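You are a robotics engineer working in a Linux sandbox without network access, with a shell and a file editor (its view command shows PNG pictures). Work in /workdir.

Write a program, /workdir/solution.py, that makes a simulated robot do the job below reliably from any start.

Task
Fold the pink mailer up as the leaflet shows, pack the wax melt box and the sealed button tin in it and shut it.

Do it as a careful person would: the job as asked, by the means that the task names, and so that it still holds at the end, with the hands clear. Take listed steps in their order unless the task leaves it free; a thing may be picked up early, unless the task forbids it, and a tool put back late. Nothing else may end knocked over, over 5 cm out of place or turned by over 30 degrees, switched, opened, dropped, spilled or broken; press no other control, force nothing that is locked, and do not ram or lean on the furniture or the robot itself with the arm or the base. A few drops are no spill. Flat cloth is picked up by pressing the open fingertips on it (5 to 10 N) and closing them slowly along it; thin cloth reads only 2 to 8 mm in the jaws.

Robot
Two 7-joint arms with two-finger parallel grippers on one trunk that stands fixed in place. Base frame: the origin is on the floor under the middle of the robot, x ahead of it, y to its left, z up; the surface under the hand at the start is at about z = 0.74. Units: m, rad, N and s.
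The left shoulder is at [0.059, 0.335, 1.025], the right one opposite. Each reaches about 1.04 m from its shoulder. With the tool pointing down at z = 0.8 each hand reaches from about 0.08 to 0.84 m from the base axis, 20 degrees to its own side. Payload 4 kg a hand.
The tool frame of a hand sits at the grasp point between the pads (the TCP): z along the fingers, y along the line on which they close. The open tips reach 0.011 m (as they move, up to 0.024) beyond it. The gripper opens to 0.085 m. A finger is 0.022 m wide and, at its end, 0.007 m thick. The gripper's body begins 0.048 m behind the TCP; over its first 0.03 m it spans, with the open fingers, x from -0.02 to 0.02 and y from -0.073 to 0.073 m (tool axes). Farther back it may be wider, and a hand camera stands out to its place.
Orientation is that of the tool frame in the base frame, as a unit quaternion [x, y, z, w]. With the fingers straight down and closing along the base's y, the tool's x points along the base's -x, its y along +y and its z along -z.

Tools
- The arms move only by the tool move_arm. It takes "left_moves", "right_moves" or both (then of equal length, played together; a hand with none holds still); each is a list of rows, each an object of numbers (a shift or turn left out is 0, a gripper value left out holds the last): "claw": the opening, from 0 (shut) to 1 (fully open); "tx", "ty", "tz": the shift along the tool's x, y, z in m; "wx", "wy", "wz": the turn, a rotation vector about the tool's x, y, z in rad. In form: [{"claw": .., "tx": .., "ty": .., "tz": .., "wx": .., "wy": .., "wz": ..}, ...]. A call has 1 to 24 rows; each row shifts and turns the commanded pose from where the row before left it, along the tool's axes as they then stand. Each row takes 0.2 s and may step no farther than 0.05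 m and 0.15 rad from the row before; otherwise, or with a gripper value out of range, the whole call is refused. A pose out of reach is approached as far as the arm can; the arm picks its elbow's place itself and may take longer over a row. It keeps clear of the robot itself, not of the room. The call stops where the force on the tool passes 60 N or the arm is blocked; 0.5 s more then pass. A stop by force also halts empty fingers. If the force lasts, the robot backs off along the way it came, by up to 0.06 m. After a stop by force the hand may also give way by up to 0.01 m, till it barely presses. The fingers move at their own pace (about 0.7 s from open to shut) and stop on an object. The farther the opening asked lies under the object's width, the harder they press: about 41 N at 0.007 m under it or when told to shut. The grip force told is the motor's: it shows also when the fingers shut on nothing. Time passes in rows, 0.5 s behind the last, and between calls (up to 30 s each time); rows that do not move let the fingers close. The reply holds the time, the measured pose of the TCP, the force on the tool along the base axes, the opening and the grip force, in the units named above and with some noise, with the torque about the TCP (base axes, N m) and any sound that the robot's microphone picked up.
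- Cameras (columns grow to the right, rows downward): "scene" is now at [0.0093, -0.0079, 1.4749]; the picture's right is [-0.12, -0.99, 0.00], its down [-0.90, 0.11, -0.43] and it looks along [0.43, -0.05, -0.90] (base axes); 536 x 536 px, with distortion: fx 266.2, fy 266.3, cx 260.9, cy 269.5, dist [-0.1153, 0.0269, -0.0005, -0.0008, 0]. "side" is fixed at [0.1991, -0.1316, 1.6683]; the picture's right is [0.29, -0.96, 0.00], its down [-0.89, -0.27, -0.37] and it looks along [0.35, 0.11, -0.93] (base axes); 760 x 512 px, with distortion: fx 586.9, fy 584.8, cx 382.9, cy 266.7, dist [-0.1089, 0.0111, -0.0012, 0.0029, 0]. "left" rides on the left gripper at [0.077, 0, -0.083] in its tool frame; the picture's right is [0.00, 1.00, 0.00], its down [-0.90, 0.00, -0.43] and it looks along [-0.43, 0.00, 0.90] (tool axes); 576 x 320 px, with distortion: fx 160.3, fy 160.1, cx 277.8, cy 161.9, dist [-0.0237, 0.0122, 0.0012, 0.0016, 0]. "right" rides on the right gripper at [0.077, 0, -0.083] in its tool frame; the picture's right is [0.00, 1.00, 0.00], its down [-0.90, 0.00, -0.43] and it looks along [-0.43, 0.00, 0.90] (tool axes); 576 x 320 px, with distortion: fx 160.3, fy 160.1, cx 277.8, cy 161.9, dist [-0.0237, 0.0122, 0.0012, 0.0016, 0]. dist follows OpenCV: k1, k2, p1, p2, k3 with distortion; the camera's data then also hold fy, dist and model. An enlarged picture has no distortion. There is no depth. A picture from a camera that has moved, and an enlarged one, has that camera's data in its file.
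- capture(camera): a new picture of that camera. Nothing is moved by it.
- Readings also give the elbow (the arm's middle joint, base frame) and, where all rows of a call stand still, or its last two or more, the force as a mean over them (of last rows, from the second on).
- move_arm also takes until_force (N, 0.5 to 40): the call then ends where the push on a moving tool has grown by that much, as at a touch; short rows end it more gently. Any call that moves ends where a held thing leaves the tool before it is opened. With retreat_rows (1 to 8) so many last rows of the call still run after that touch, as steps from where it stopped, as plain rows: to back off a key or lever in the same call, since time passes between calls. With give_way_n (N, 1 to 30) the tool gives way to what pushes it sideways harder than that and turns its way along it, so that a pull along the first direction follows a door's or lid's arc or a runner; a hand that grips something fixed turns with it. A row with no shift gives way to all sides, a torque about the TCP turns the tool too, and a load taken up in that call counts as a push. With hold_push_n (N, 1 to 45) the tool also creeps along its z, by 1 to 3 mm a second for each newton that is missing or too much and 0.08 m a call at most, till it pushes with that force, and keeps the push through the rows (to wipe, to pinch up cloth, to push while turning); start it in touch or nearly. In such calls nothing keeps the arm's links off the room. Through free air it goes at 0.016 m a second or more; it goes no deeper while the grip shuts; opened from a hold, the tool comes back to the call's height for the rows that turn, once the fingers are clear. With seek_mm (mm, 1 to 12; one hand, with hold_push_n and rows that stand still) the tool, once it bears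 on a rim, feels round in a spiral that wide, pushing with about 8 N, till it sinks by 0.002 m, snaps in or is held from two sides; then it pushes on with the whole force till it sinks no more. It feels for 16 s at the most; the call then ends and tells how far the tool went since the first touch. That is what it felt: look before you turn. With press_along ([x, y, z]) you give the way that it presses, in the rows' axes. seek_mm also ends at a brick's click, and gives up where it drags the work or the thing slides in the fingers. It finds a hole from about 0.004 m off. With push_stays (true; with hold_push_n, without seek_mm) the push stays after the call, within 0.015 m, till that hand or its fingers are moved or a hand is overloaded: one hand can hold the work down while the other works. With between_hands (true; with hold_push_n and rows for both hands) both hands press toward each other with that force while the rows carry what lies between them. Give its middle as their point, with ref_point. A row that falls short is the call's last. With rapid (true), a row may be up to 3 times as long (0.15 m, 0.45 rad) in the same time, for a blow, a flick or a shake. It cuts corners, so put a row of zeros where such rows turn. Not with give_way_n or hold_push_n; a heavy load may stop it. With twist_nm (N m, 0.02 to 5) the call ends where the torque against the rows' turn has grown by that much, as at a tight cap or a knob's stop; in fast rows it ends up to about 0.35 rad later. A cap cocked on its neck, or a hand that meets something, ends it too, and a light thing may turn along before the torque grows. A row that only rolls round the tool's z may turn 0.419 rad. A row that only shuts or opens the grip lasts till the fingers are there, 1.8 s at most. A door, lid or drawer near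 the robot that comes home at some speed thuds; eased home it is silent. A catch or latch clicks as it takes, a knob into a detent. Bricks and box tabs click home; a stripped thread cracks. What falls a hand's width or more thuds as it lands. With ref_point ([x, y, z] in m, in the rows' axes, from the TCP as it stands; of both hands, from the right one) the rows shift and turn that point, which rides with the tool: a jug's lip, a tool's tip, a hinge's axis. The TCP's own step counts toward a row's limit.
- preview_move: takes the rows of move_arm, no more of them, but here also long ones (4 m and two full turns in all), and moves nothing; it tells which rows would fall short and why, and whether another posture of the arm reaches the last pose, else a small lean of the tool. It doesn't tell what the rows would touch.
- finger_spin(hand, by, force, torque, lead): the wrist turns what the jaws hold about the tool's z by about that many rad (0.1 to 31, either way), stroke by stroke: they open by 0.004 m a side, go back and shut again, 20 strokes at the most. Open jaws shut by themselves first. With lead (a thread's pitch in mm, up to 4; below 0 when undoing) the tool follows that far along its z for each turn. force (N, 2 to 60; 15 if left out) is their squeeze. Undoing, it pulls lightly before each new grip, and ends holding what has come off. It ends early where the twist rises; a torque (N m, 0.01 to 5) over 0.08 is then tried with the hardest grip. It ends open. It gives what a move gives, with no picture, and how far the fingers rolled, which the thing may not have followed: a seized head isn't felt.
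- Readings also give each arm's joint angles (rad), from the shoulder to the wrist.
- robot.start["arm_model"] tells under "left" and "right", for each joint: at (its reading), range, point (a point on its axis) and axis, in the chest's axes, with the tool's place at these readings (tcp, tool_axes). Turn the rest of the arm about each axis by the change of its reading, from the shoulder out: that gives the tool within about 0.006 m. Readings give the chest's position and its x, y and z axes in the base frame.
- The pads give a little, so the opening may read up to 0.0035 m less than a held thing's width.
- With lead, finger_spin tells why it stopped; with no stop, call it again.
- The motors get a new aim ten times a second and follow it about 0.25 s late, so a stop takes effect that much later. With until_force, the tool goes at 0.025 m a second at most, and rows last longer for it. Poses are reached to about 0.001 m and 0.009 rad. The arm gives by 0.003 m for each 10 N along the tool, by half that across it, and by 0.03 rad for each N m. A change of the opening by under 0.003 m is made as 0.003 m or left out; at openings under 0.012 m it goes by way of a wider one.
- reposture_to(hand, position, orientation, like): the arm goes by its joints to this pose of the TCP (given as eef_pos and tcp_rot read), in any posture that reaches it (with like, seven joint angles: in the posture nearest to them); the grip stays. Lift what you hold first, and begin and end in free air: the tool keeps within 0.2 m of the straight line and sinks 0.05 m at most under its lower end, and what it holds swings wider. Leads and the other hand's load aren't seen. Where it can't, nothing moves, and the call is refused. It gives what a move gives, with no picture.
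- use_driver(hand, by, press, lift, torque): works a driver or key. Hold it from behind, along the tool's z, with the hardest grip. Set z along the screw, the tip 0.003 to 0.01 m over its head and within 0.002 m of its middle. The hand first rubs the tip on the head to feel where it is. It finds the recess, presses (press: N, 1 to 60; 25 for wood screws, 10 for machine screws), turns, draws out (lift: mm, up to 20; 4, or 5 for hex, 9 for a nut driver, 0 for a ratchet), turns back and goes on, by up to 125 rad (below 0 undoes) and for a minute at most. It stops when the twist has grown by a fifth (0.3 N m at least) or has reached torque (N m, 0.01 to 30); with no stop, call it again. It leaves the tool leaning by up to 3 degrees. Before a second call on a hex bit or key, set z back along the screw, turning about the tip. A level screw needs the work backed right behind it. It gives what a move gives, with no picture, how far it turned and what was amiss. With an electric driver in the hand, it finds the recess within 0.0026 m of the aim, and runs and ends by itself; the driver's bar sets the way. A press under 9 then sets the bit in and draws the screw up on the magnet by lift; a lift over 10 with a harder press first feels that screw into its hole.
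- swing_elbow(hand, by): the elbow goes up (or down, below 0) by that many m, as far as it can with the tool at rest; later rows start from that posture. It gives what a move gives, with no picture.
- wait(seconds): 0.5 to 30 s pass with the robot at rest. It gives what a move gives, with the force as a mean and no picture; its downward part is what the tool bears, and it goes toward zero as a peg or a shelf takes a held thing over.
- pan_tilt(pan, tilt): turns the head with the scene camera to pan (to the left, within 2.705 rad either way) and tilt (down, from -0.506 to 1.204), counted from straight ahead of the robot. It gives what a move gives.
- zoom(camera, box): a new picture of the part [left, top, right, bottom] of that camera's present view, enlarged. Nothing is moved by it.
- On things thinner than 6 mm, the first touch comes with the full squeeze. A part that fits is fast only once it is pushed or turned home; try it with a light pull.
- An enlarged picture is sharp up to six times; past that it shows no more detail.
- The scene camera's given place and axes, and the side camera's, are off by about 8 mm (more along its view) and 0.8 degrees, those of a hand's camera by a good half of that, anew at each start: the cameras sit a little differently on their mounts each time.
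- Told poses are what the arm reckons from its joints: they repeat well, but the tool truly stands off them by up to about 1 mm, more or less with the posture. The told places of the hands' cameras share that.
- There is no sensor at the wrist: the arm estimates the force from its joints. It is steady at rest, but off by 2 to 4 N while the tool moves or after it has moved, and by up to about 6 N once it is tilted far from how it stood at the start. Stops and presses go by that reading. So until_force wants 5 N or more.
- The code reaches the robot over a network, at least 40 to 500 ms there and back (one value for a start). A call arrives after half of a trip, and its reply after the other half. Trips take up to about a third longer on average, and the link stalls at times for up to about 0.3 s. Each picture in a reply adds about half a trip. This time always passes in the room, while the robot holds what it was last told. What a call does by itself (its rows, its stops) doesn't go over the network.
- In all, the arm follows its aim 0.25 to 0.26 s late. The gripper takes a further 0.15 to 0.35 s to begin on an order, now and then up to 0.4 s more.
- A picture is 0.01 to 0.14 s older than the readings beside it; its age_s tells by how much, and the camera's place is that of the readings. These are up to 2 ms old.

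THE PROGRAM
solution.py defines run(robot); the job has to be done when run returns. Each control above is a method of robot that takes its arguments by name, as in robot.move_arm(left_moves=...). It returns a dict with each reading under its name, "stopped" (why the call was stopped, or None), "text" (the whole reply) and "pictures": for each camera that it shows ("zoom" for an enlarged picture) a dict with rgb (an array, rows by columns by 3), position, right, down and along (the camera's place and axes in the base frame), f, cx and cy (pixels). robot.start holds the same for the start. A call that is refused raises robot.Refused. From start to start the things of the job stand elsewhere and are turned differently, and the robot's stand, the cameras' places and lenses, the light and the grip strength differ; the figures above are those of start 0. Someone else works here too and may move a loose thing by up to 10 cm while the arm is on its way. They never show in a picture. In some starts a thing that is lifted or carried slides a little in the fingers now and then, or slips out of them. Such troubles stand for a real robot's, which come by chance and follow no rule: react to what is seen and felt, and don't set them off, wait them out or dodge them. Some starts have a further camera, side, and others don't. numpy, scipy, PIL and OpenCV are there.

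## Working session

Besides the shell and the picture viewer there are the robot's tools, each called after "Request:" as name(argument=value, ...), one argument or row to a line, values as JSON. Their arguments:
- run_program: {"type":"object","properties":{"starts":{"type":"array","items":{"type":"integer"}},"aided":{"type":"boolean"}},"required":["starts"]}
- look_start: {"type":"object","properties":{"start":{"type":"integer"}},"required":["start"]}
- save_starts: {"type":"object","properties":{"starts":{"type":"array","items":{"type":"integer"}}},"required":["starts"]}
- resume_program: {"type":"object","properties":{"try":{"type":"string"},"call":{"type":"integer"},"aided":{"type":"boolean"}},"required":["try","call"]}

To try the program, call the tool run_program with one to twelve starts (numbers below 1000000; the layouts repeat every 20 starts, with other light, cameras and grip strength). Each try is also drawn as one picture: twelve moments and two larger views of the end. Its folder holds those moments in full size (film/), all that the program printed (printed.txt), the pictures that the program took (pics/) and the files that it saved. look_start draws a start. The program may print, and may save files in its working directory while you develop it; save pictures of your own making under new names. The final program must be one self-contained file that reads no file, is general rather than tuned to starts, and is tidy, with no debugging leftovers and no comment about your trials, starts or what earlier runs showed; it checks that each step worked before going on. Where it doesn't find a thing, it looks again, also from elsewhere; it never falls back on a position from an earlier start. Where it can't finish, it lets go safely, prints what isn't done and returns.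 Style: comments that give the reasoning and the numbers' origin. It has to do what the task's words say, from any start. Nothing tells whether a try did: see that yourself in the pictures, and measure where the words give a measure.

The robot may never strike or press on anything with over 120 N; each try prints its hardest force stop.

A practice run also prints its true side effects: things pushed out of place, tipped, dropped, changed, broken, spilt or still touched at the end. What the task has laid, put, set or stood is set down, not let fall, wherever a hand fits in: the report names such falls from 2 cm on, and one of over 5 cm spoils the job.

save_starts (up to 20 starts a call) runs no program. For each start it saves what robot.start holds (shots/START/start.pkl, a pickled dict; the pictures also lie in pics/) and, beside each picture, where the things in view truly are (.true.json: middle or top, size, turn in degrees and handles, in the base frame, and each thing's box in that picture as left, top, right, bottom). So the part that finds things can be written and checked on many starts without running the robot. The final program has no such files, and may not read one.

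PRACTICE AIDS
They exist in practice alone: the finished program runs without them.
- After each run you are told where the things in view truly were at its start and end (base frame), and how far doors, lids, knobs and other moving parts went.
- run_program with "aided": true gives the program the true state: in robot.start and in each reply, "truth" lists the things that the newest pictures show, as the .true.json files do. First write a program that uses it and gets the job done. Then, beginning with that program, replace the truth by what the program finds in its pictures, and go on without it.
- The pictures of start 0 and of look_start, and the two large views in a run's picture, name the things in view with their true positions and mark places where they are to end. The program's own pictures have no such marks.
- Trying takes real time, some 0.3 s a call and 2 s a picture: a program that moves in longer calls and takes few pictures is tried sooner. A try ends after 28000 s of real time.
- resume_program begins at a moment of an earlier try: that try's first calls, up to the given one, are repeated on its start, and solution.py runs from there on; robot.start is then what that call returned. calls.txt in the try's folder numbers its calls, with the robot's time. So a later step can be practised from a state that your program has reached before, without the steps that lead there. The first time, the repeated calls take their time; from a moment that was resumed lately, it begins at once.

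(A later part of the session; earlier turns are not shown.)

```bash
cd /workdir; ls; ls dev src; wc src/*; cat src/a_geo.py src/b_arms.py
```

```text
dev
pics
runs
shots
solution.py
src
start0
dev:
cal.py
cam.py
col.py
core.py
ctl.py
data.py
dbg.py
design.py
e1.py
ed.py
geo.py
ik.py
lib0.py
m_scene.png
mk.py
mk.sh
mont.py
n_box.pkl
n_packed.pkl
n_wings.pkl
ov.py
p.sh
probe.py
rect.png
rect.py
rep.py
s_back.pkl
s_ears.pkl
s_flap.pkl
s_pack.pkl
s_steady.pkl
s_wings.pkl
scan.py
sim.py
steps.py
summ.py
t0.py
t1.py
t2.py
ti.py
tm.py
top.py
v.png
v1.py
v2.py
v3.py
v4.py
v5.py
v6.py
vis.py
wm.py

src:
a_geo.py
b_arms.py
c_vis.py
d_job.py
  165   861  6193 src/a_geo.py
  146   774  7064 src/b_arms.py
  265  1954 15265 src/c_vis.py
  769  4656 40245 src/d_job.py
 1345  8245 68767 total
"""Fold the pink mailer, pack the wax melt box and the button tin in it, and shut it.

Lengths are in mm and angles in degrees. Poses are 4 x 4 matrices. Most are given in the mailer's
frame: the origin is on the table under the middle of its floor, x runs to the right, y toward
the lid, z up. A hand is named by its side, +1 or -1; the arms are mirror images, so a move is
written for the right hand and mirrored for the left.
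"""
import cv2
import numpy as np
from scipy.optimize import least_squares
from scipy.spatial.transform import Rotation

RIGHT, LEFT = 1, -1
HAND = {RIGHT: 'right', LEFT: 'left'}
TABLE = 740.0  # height of the table top, from the robot's description
inv = np.linalg.inv


class Failed(Exception):
    """A step did not have the effect that it should have had."""


# ---------------------------------------------------------------- geometry

def sin(angle):
    return np.sin(np.radians(angle))


def cos(angle):
    return np.cos(np.radians(angle))


def wrap(angle, low=-180, period=360):
    return (angle - low) % period + low


def rot(x=0, y=0, z=0):
    """Rotation matrix of a rotation vector."""
    return cv2.Rodrigues(np.radians([x, y, z]))[0]


def pose(point=(0, 0, 0), rotation=np.eye(3)):
    matrix = np.eye(4)
    matrix[:3, :3], matrix[:3, 3] = rotation, point
    return matrix


def shift(x=0, y=0, z=0):
    return pose((x, y, z))


def about(rotation, point):
    """The motion that turns everything about a point."""
    return pose(np.asarray(point, float) - rotation @ point, rotation)


def apply(matrix, points):
    return np.asarray(points, float) @ matrix[:3, :3].T + matrix[:3, 3]


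def frame(place):
    """The frame of a thing that lies on the table at (x, y, yaw), in the base frame."""
    return pose((place[0], place[1], TABLE), rot(z=place[2]))


def span(start, end, step):
    """Even steps from just after start up to end."""
    return np.linspace(start, end, max(1, int(np.ceil(abs(end - start) / step))) + 1)[1:]


def down(azimuth, lean=0):
    """Fingers down, the hand's camera toward the azimuth, the wrist leaning out toward +x.

    At -90 the camera is on the robot's side and the jaws close along x; at 180 they close along y.
    """
    return rot(y=lean) @ rot(z=azimuth) @ np.diag([1., -1, -1])


def tip_reach(opening):
    """How far the tips stand beyond the TCP: they swing on 57.5 mm links, from 11 mm when open."""
    return np.sqrt(57.5 ** 2 - (opening / 2 - 5.6) ** 2) - 33


def tips(point, rotation, opening=0, offset=(0, 0, 0)):
    """The TCP pose that puts the middle between the tips, plus an offset in tool axes, at a point."""
    return pose(point - rotation @ (np.array([0, 0, tip_reach(opening)]) + offset), rotation)


def mirror(matrix, side):
    return matrix if side == RIGHT else np.diag([-1., 1, 1, 1]) @ matrix @ np.diag([1., -1, 1, 1])


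# ---------------------------------------------------------------- the blank

CARD = 2.7  # thickness; the creases hinge in the middle of it
MID = CARD / 2
FRONT, BACK, LID, FLAP = -52.6, 52.6, 117.6, 218.9  # y of the cross creases in the flat blank
WALL = 65  # height of the walls


def blank_panels():
    """For each panel, as measured on the flat blank: parent, a point on the crease, its axis, outline."""
    def band(x, near, far):
        return [(-x, near), (x, near), (x, far), (-x, far)]

    def both_halves(half):
        return half + [(-x, y) for x, y in reversed(half)]

    panels = {
        'floor': (None, (0, 0), (0, 0), band(93.3, FRONT, BACK)),
        'front': ('floor', (0, FRONT), (-1, 0),
                  both_halves([(90, FRONT), (90, -117.5), (11, -117.5), (8, -109.5), (1, -106.5)])),
        'back': ('floor', (0, BACK), (1, 0), band(90, BACK, LID)),
        'lid': ('back', (0, LID), (1, 0), band(82, LID, FLAP)),
        'flap': ('lid', (0, FLAP), (1, 0), both_halves([(76.5, FLAP), (76.5, 258), (72, 269), (60, 277)])),
    }
    ear = np.array([(89.9, 55.8), (133, 55.8), (137, 59), (137, 100), (113, 114), (89.9, 115.5)])
    tabbed = [(165, 49), (227, 46.5), (227, 38), (230, 35), (230, 19), (227, 16)]
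    for side, hand in HAND.items():
        for name, parent, crease, outline in (
                ('front ear', 'front', 89.9, ear * (1, -1)),
                ('back ear', 'back', 89.9, ear),
                ('outer', 'floor', 93.3, [(93.3, -53), (158.3, -53), (158.3, 53), (93.3, 53)]),
                ('top', f'{hand} outer', 158.3, [(158.3, -49), (165, -49), (165, 49), (158.3, 49)]),
                ('inner', f'{hand} top', 165, tabbed + [(x, -y) for x, y in reversed(tabbed)]),
                ('wing', 'lid', 82, [(82, 120), (100, 125), (114, 135), (136, 163), (136, 192), (82, 212)])):
            panels[f'{hand} {name}'] = (parent, (side * crease, 0), (0, -side), np.array(outline) * (side, 1))
    return panels


PANELS = blank_panels()


def panel_frames(folds):
    """Where each panel of the flat blank has been carried to by the given crease angles."""
    frames = {None: np.eye(4)}
    for name, (parent, crease, axis, _) in PANELS.items():
        frames[name] = frames[parent] @ about(rot(*np.multiply(axis, folds.get(name, 0))), [*crease, MID])
    del frames[None]
    return frames


def along_outline(outline, step):
    """Evenly spaced points on a closed outline, and the direction in which it runs at each."""
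    points, directions = [], []
    for start, end in zip(np.array(outline), np.roll(outline, -1, 0)):
        length = np.linalg.norm(end - start)
        count = max(1, round(length / step))
        points.append(start + np.outer((np.arange(count) + .5) / count, end - start))
        directions.append(np.tile((end - start) / length, (count, 1)))
    return np.vstack(points), np.vstack(directions)


def at_height(points, z):
    return np.c_[points, np.full(len(points), z)]


def panel_points(folds, step=12, inset=0):
    """Points round all panels, drawn in toward each panel's middle by the share inset."""
    points = []
    for name, matrix in panel_frames(folds).items():
        rim = along_outline(PANELS[name][3], step)[0]
        points.append(apply(matrix, at_height(rim + inset * (rim.mean(0) - rim), MID)))
    return np.vstack(points)


# ---------------------------------------------------------------- moving

class Slipped(Failed):
    """What a hand carried has left its fingers."""


def to_chart(matrix, side):
    """Position, lean and azimuth of a base frame pose.

    Straight lines in these numbers never roll the wrist through the end of its range, which lies
    45 degrees from the posture with the camera toward the robot.
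    """
    z = matrix[:3, 2]
    level = np.hypot(*z[:2])
    lean = np.array([z[1], -z[0]]) * np.degrees(np.arctan2(level, -z[2])) / max(level, 1e-9)
    upright = rot(*-lean) @ matrix[:3, :3]
    return np.array([*matrix[:3, 3], *lean, wrap(np.degrees(np.arctan2(upright[1, 0], upright[0, 0])), -135 * side)])


def from_chart(chart):
    return pose(chart[:3], rot(*chart[3:5]) @ down(chart[5]))


def row_between(start, end):
    step = inv(start) @ end
    values = (*step[:3, 3] / 1000, *Rotation.from_matrix(step[:3, :3]).as_rotvec())
    return {key: round(float(value), 8) for key, value in zip(('tx', 'ty', 'tz', 'wx', 'wy', 'wz'), values)}


class Arms:
    """Turns paths of poses, given in self.frame, into the relative rows of move_arm."""

    def __init__(self, robot):
        self.robot, self.reading, self.frame = robot, robot.start, np.eye(4)
        self.command = {side: self.measured(side) for side in HAND}
        self.claw = {side: None for side in HAND}
        self.clicks = 0

    def measured(self, side):
        return pose(np.multiply(self.reading[f'{HAND[side]}_eef_pos'], 1000),
                    Rotation.from_quat(self.reading[f'{HAND[side]}_tcp_rot']).as_matrix())

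    def aim(self, side):
        return inv(self.frame) @ self.command[side]

    def opening(self, side):
        return self.reading[f'{HAND[side]}_opening'] * 1000

    def force(self, side):
        return self.frame[:3, :3].T @ self.reading[f'{HAND[side]}_ft_force']

    def limbs(self):
        """Balls, as (centre, radius) in the base frame, that cover the fingers, hands and forearms."""
        balls = []
        for side, hand in HAND.items():
            tool, half = self.measured(side), self.opening(side) / 2
            for way in (-1, 1):
                finger = np.linspace((0, way * (half + 4), tip_reach(2 * half) - 8), (0, way * (half / 2 + 24), -45), 7)
                balls += zip(apply(tool, finger), np.linspace(14, 24, 7))
            wrist, elbow = apply(tool, (0, 0, -310)), np.multiply(self.reading[f'{hand}_elbow'], 1000)
            balls += [(point, 55) for point in (*np.linspace(apply(tool, (0, 0, -110)), wrist, 6), *np.linspace(wrist, elbow, 10))]
        return balls

    def note(self, reading):
        self.reading = reading
        self.clicks += sum(line.count('click') for line in reading['text'].splitlines() if line.startswith('heard'))

    def wait(self, seconds):
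        self.note(self.robot.wait(seconds=seconds))

    def reposture(self, side, target):
        """Go to a pose in the base frame with the elbow out and the wrist in the middle of its range."""
        self.note(self.robot.reposture_to(hand=HAND[side], position=[float(value) for value in target[:3, 3] / 1000],
                                          orientation=Rotation.from_matrix(target[:3, :3]).as_quat().tolist(),
                                          like=[-.7, .4, -1, 1.8, .35, 1.2, 2.3]))
        self.command[side] = self.measured(side)

    def rows(self, waypoints, step, turn):
        """The rows of one call, the poses where they end, and how many waypoints are behind each row."""
        here = {side: self.command[side] for side in waypoints[0]}
        rows, passed = {side: [] for side in here}, [0]
        for index, waypoint in enumerate(waypoints):
            start = {side: to_chart(here[side], side) for side in here}
            change = {side: to_chart(waypoint[side], side) - start[side] for side in here}
            length = max(max(np.linalg.norm(d[:3]) / step, (np.hypot(*d[3:5]) + abs(d[5])) / turn)
                         for d in change.values())
            count = max(1, int(np.ceil(length - 1e-6)))
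            for k in range(1, count + 1):
                if len(passed) > 24:
                    return rows, here, passed
                passed.append(index + (k == count))
                for side in here:
                    there = from_chart(start[side] + change[side] * k / count)
                    rows[side].append(row_between(here[side], there))
                    here[side] = there
        return rows, here, passed

    def go(self, paths, grip=None, step=45, turn=8.4, dwell=0, touch=None, carrying=False):
        """Move each hand of paths through its poses, together. True if the move ended at a touch.

        grip gives openings, which are ordered with the first row; step and turn limit a row; dwell
        adds rows at rest; touch is the force that ends the move.
        """
        paths = {side: path if isinstance(path, list) else [path] for side, path in paths.items()}
        count = max(map(len, paths.values())) + dwell
        waypoints = [{side: self.frame @ path[min(i, len(path) - 1)] for side, path in paths.items()}
                     for i in range(count)]
        setbacks = 0
        while waypoints:
            rows, ends, passed = self.rows(waypoints, step, turn)
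            for side, opening in (grip or {}).items():
                if opening != self.claw[side]:
                    self.claw[side] = opening
                    rows[side][0]['claw'] = float(np.clip(opening / 85, 0, 1))
            options = {'until_force': touch} if touch else {}
            self.note(self.robot.move_arm(**{f'{HAND[side]}_moves': rows[side] for side in rows}, **options))
            stop, short = self.reading['stopped'], 'out of reach' in self.reading['text']
            self.command.update({side: self.measured(side) for side in rows} if stop or short else ends)
            if not stop and not short:
                waypoints = waypoints[passed[-1]:]
                continue
            setbacks += 1
            if not stop:
                # Rows are relative: after one that fell short, the last waypoint is aimed at anew.
                waypoints = waypoints[min(passed[-1], len(waypoints) - 1):]
            elif 'left the tool' in stop:
                if carrying:
                    raise Slipped('it slipped out of the fingers')
                # Card that merely lay between the fingers is reported in this way, too.
                waypoints = waypoints[passed[int(stop.split('row ')[1].split()[0]) - 1]:]
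                self.claw.update({side: None for side in grip or {}})
            elif touch and 'as much as was asked' in stop:
                return True
            else:
                raise Failed(stop)
            if setbacks > 3:
                raise Failed('a pose is out of reach')
        return False

    def grip(self, side, opening):
        self.go({side: self.aim(side)}, grip={side: opening})

    def back_out(self, side, distance):
        self.go({side: self.aim(side) @ shift(z=-distance)})
```

```bash
cd /workdir; sed -n 1,330p src/d_job.py
```

```text
# ---------------------------------------------------------------- the job

BENCH = np.array([455., 0, -90])  # where both arms keep clear of their joints' ends at every fold
CENTROID = np.array([0, 60., 0])  # of the flat blank
READY = tips([250, -40, 150], down(-90))  # beside the mailer, clear of its raised lid and wings
AWAY = tips([380, -70, 270], down(-120))  # from BENCH: out of the head camera's way
# The holding hand pinches the front wall beside its thumb notch and leans out of the other's way.
HOLD = pose([30, FRONT, 52], down(0, 25))
GRASP_HEIGHT = 4.5  # of the tips, when they take an item
CARRY_HEIGHT = 36  # of the tips: the item just clears the other item and the rack
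EDGEWISE = down(90, 90)  # fingers level, from the right, to pinch a panel of the flat blank by its faces


def lid_frame(lid, flap=0):
    """Carries a point of the flat lid, or flap, to where it stands with the back wall upright."""
    return panel_frames({'back': 90, 'lid': lid, 'flap': flap})['flap']


def between(start, end, share):
    """The frame part way between two places, turning about the blank's centroid."""
    first, last = (np.r_[apply(frame(place), CENTROID)[:2], place[2]] for place in (start, end))
    return frame(first + share * (last - first)) @ shift(*-CENTROID)


def place_of(matrix):
    return np.array([*matrix[:2, 3], wrap(np.degrees(np.arctan2(matrix[1, 0], matrix[0, 0])), -270)])


def gap(points, others):
    return np.linalg.norm(points[:, None, :2] - others[None, :, :2], axis=2).min()


class Job:
    def __init__(self, robot):
        self.robot, self.arms = robot, Arms(robot)
        self.errors = {camera: np.zeros(6) for camera in ('scene', 'left', 'right')}
        self.wax, self.tin = Item('wax melt box', 'purple', 36, 78), Item('button tin', 'teal', 48, 48)
        self.folds, self.room, self.bench = {}, None, BENCH
        self.holder = None  # the hand that pinches the front wall
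        self.carried = None  # the hand that carries an item, and the height of its tips when it took it
        self.set_place(BENCH)

    def set_place(self, place):
        self.place = np.array(place, float)
        self.arms.frame = frame(place)

    def local(self, points):
        """Points on the table, from the base frame into the mailer's."""
        return apply(inv(self.arms.frame), at_height(np.atleast_2d(points)[:, :2], TABLE))

    def in_room(self, matrix, place=BENCH):
        """A pose laid out for a mailer at that place, wherever the mailer is now."""
        return inv(self.arms.frame) @ frame(place) @ matrix

    def move(self, side, path, grip=None, **options):
        """Move one hand along a path written for the right hand."""
        path = [mirror(matrix, side) for matrix in (path if isinstance(path, list) else [path])]
        return self.arms.go({side: path}, grip=None if grip is None else {side: grip}, **options)

    def retire(self, *sides):
        """Take hands aside and give their arms the posture from which all paths are laid out.

        Close to the robot a wrist may flip over, and would then run into its stops on the next path.
        """
        aside = {side: frame(BENCH) @ mirror(AWAY, side) for side in sides}
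        aside = {side: target for side, target in aside.items() if np.abs(target - self.arms.command[side]).max() > 5}
        if aside:
            self.arms.go({side: inv(self.arms.frame) @ pose(target[:3, 3], self.arms.command[side][:3, :3])
                          for side, target in aside.items()})
        for side, target in aside.items():
            self.arms.reposture(side, target)

    # ---- looking

    def scene_view(self, box=None):
        """An enlarged part of the head camera's picture; by default the part round the mailer."""
        if box is None:
            corners = apply(self.arms.frame, [(x, y, 0) for x in (-280, 280) for y in (-160, 330)])
            pixels = self.whole_scene.project(corners)
            box = np.clip([*pixels.min(0), *pixels.max(0)], 0, self.whole_scene.red.shape[0])
        reading = self.robot.zoom(camera='scene', box=[int(value) for value in box])
        return View(reading['pictures']['zoom'], self.errors['scene'], self.arms.limbs())

    def hand_view(self, side):
        picture = self.robot.capture(camera=HAND[side])['pictures'][HAND[side]]
        return View(picture, self.errors[HAND[side]], self.arms.limbs())

    def measure(self, hands=(), **ranges):
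        """Measure the mailer's place and the creases named, each within its range. True if it has been moved."""
        views = [self.scene_view()] + [self.hand_view(side) for side in hands]
        start = self.place
        if not self.holder:
            # Anyone may have pushed it since the last look.
            moved, _ = search_mailer(views[0], start, self.folds, 120, 32)
            if views[0].agreement(moved, self.folds) > views[0].agreement(start, self.folds) + 1500:
                start = moved
        for name, (low, high) in ranges.items():
            self.folds[name] = scan_fold(views, start, self.folds, name, np.arange(low, high + 1, 4.))
        place, self.folds, support = fit_mailer(views, start, self.folds, list(ranges))
        if support < 40:
            raise Failed('the mailer is not to be seen where it was')
        distance = gap(place[None], self.place[None]) + 3 * abs(wrap(place[2] - self.place[2]))
        self.set_place(place)
        return distance > 15

    def survey(self):
        """Find the blank, calibrate the cameras on it, find the items and map the table."""
        for side in HAND:
            self.arms.reposture(side, frame(BENCH) @ mirror(AWAY, side))
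        self.robot.pan_tilt(pan=0, tilt=1.1)
        self.whole_scene = View(self.robot.capture(camera='scene')['pictures']['scene'], self.errors['scene'])
        place, score = search_mailer(self.whole_scene, BENCH, {}, 260, 180)
        if score < .6:
            raise Failed('no flat pink blank is to be seen')
        self.set_place(place_of(frame(place)))
        # The cameras sit a few mm off their given places. One blank seen from all round tells how far.
        views = [self.scene_view()]
        over_blank = (*apply(self.arms.frame, CENTROID)[:2] - (60, 0), -90)
        for side in HAND:
            for point, azimuth in (([170, 20, 150], -90), ([-50, 20, 170], 180), ([120, 110, 130], 90)):
                view_pose = self.in_room(mirror(tips(point, down(azimuth)), side), over_blank)
                self.arms.go({side: view_pose}, grip={side: 0}, dwell=2)
                views.append(self.hand_view(side))
            self.retire(*HAND)
        views.append(self.scene_view())
        for error in self.errors.values():
            error[:] = 0
        places = [fit_mailer([view], self.place, {})[0] for view in (views[0], views[-1])]
        if np.abs(places[0] - places[1]).max() > 3:
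            raise Failed('the blank was moved while it was being looked at')
        place = places[0]
        for _ in range(2):
            place, _, support = fit_mailer(views[:-1], place, {}, errors=list(self.errors.values()))
        if support < 500:
            raise Failed('the pictures of the blank do not agree')
        self.set_place(place)
        view = self.find_items(self.wax, self.tin)
        self.room = Room(view, np.vstack([apply(self.arms.frame, panel_points({}))[:, :2],
                                          *(item.footprint(item.place) for item in (self.wax, self.tin))]))
        # Folded, the mailer and the hands behind it take the room of this strip.
        self.bench = self.room.nearest_free(BENCH, at_height([(x, 205) for x in range(-120, 121, 20)]
                                                             + [(x, 0) for x in (-235, 235)], 0))

    def find_items(self, *items):
        """Look over the whole table for the items; returns the head camera's view of it."""
        self.retire(*HAND)
        view = self.scene_view([95, 105, 435, 385])
        for item in items:
            place = item.find(view, (560, 0), 540)
            # Failing that, the hands' cameras look: first where it last was, then all round and into the box.
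            spots = [(LEFT, 260, 100), (RIGHT, 260, 100), (RIGHT, 0, 0), (LEFT, 280, -70), (RIGHT, 280, -70)]
            if item.place is not None:
                spots.sort(key=lambda spot: gap(apply(frame(BENCH), [(spot[0] * spot[1], spot[2], 0)]), item.place[None]))
            while place is None and spots:
                place = self.look_closer(item, *spots.pop(0))
            if place is None:
                raise Failed(f'the {item.name} is nowhere to be seen')
            item.place = place
        return view

    def look_closer(self, item, side, x, y):
        anchor = self.place if 'back' in self.folds else BENCH
        self.arms.go({side: [self.in_room(mirror(tips(point, down(-110)), side), anchor)
                             for point in ([260, -30, 200], [x, y, 150])]}, grip={side: 70})
        place = item.find(self.hand_view(side), apply(frame(anchor), (side * x, y + 30, 0)), 260)
        self.arms.go({side: self.in_room(mirror(tips([260, -30, 200], down(-110)), side), anchor)})
        self.retire(*HAND)
        return place

    # ---- carrying the items

    def grasps(self, item, side, place):
        """The azimuths, in the mailer's frame, with which that hand can take the item at that place, best first."""
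        # The wrist's range, for the right hand in the base frame, turns with the arm about its shoulder.
        bearing = np.degrees(np.arctan2(side * place[1] + 335, place[0] - 59))
        last = 162 + bearing
        if item.is_round:
            azimuths = np.arange(last - 12, last - 200, -30)
        else:
            azimuths = wrap(side * place[2], last - 180, 180) - np.array([0, 180])
        return list(side * azimuths[azimuths > last - 250] - self.place[2])

    def free_grasp(self, item, side, box_place=None):
        """An azimuth with which the hand comes down on the item clear of the raised mailer; None if there is none."""
        raised = panel_points(self.folds)
        raised = apply(frame(self.place if box_place is None else box_place), raised[raised[:, 2] > 20])
        for azimuth in self.grasps(item, side, item.place):
            x, y, _ = apply(inv(frame((*item.place[:2], azimuth + self.place[2]))), raised).T
            # The hand seen from above, with 10 mm to spare: body and open jaws, and its camera.
            if not np.any((np.abs(x) < 55) & (np.abs(y) < 85) | (x > 0) & (x < 108) & (np.abs(y) < 58)):
                return azimuth
        return None

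    def round_the_lid(self, side, point, azimuth, z, opening):
        """Poses that lead from beside the mailer to a point near it, round its lid and wings."""
        if 'back' not in self.folds:
            return [tips([*point[:2], z], down(azimuth), opening)]
        wide = side * max(side * point[0], 255)
        return [tips([side * 255, -10, z], down(-90), opening), tips([wide, point[1], z], down(azimuth), opening),
                tips([*point[:2], z], down(azimuth), opening)]

    def pick(self, item, side):
        """Take an item off the table; returns the azimuth of the grasp."""
        def over(z):
            return tips([*self.local(item.place)[0, :2], z], down(azimuth), item.width)

        def still_there():
            seen = item.find(self.hand_view(side), item.place, 170)
            if seen is None:
                raise Failed(f'the {item.name} is not where it was')
            moved, item.place = gap(seen[None], item.place[None]), seen
            return moved < 12

        azimuth = self.free_grasp(item, side)
        if azimuth is None:
            raise Failed(f'the {item.name} lies too near the mailer')
        self.arms.go({side: self.round_the_lid(side, self.local(item.place)[0], azimuth, 130, item.width)},
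                     grip={side: item.width + 30})
        for z in (45, None):
            if not still_there():
                raise Failed(f'the {item.name} has been moved')
            if not item.is_round:
                azimuth += wrap(item.place[2] - self.place[2] - azimuth, -90, 180)
            self.arms.go({side: over(z or 28)})
        # Deep, for a sure hold, yet above the card, should the item lie beside the blank.
        if self.arms.go({side: over(GRASP_HEIGHT)}, touch=12):
            raise Failed(f'the fingers came down on something at the {item.name}')
        self.arms.grip(side, item.width - 5)  # about 15 N: firm, and no harm to a carton
        if abs(self.arms.opening(side) - item.width + .5) > 2.5:
            raise Failed(f'the fingers did not close on the {item.name}')
        self.carried = side
        return azimuth

    def set_down(self, side, item, point, azimuth, floor=0):
        def over(z):
            return tips([*point[:2], floor + GRASP_HEIGHT + z], down(azimuth), item.width)

        self.arms.go({side: over(18)}, carrying=True)
        self.arms.go({side: over(.3)}, touch=8, carrying=True)  # it may have slid down in the fingers
        self.arms.grip(side, item.width + 7)
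        self.carried = None

    def park(self, item, swept):
        """Set an item aside, clear of the points that the work will sweep over."""
        other = self.tin if item is self.wax else self.wax
        side = RIGHT if item.place[1] < 0 else LEFT
        azimuth = self.pick(item, side)
        x, y = (grid.ravel() for grid in np.meshgrid(np.arange(300, 700, 10), -side * np.arange(100, 400, 10)))
        spots = np.c_[x, y]
        room = np.min([np.linalg.norm(spots[:, None] - swept[:, :2], axis=2).min(1) - item.length / 2 - 30,
                       np.linalg.norm(spots - other.place[:2], axis=1) - 130, self.room.clearance(spots) - 75,
                       x - self.room.front - 60, y - self.room.right - 40], axis=0)
        # Best beside the lid, where a hand can later fetch it past the raised box.
        spot = spots[(20 * np.maximum(0, -room) + np.linalg.norm(spots - (600, -side * 260), axis=1)).argmin()]
        start, goal = self.local([item.place[:2], spot])
        turned = 150 * side - self.place[2]
        self.arms.go({side: [tips([*start[:2], CARRY_HEIGHT], down(azimuth), item.width),
                             tips([*goal[:2], CARRY_HEIGHT], down(turned), item.width)]}, carrying=True)
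        self.set_down(side, item, goal, turned)
        self.arms.back_out(side, 130)
        item.place = np.r_[spot, 0]

    # ---- laying the blank out

    def route(self):
        """Places along which the flat blank can slide to where it is folded: lid away, as near the bench as may be."""
        points = panel_points({}, 25)
        goal = self.room.nearest_free(BENCH - (15, 0, 0), points)
        # Nearer to the robot, the left arm needs the blank a little to the right to bend its elbow enough.
        goal = self.room.nearest_free(goal - (0, .3 * (BENCH[0] - 15 - goal[0]), 0), points)
        shares = span(0, 1, 1 / max(1, abs(goal[2] - self.place[2]) / 8, gap(goal[None], self.place[None]) / 25))
        return [self.room.nearest_free(place_of(between(self.place, goal, share)), points) for share in shares[:-1]] + [goal]

    def lay_out(self):
        """Clear the items out of the way and slide the blank square in front of the robot."""
        self.find_items(self.wax, self.tin)
        self.measure()
        for _ in range(12):
            route = self.route()
            side_lanes = [(x, y, 0) for x in range(-280, 281, 20) for y in (-45, 0, 45)]
            swept = np.vstack([apply(frame(place), panel_points({}, 20)) for place in route]
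                              + [apply(between(route[-1], self.bench, share), side_lanes) for share in (0, .5, 1)])
            in_the_way = [item for item in (self.wax, self.tin) if gap(item.footprint(item.place), swept) < 16]
            if in_the_way:
                self.retire(*HAND)
                self.park(in_the_way[0], swept)
                self.find_items(self.wax, self.tin)
            elif np.all(np.abs(route[-1] - self.place) < (9, 12, 3)):
                return
            else:
                self.drag([place for place in route if abs(place[2] - self.place[2]) <= 48])
        raise Failed('the blank does not follow the fingers')

    def drag(self, route):
        """Slide the blank along the places with a fingertip of each hand pressed on it."""
        start, half_way = self.place, place_of(between(self.place, route[-1], .5))
        spots = panel_points({}, 12, .55)
        on_table = np.minimum(*(apply(frame(place), spots)[:, 0] for place in (start, route[-1]))) > self.room.front + 30
        x, y, _ = apply(frame(half_way), spots).T
        # Far apart and on a line through the centroid, the two fingers steer it best.
        away = np.abs(x - apply(frame(half_way), CENTROID)[0])
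        spot = {side: spots[(-side * y - .4 * away + 1000 * on_table).argmax()] for side in HAND}

        def finger(side, z):
            return tips([*spot[side][:2], z], down(180 - 45 * side - half_way[2]))

        self.arms.go({side: [finger(side, 150), finger(side, 60)] for side in HAND}, grip={side: 0 for side in HAND})
        if not self.measure():
            self.arms.go({side: finger(side, 9) for side in HAND})
            self.arms.go({side: finger(side, -1) for side in HAND}, step=5)  # the arms give: about 7 N each
            motions = [self.in_room(np.eye(4), place) for place in route]
            self.arms.go({side: [motion @ finger(side, -1) for motion in motions] for side in HAND}, step=12, turn=5)
            self.set_place(route[-1])
        self.arms.go({side: shift(z=140) @ self.arms.aim(side) for side in HAND})
        self.measure()

    # ---- holding the mailer by its front wall

    def check_pinch(self, side, what):
        if not 1.5 < self.arms.opening(side) < 7:  # a load pries the jaws open by up to 3 mm
            raise Failed(f'the {HAND[side]} hand does not hold the {what}')

    def hold(self, side):
        """Have that hand pinch the front wall and keep it upright."""
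        if self.holder == side:
            return self.check_pinch(side, 'front wall')
        self.retire(side)
        if self.holder:
            self.move(side, [pose([150, FRONT, 170], down(0, 40)), HOLD @ shift(z=-60), HOLD], 50)
```

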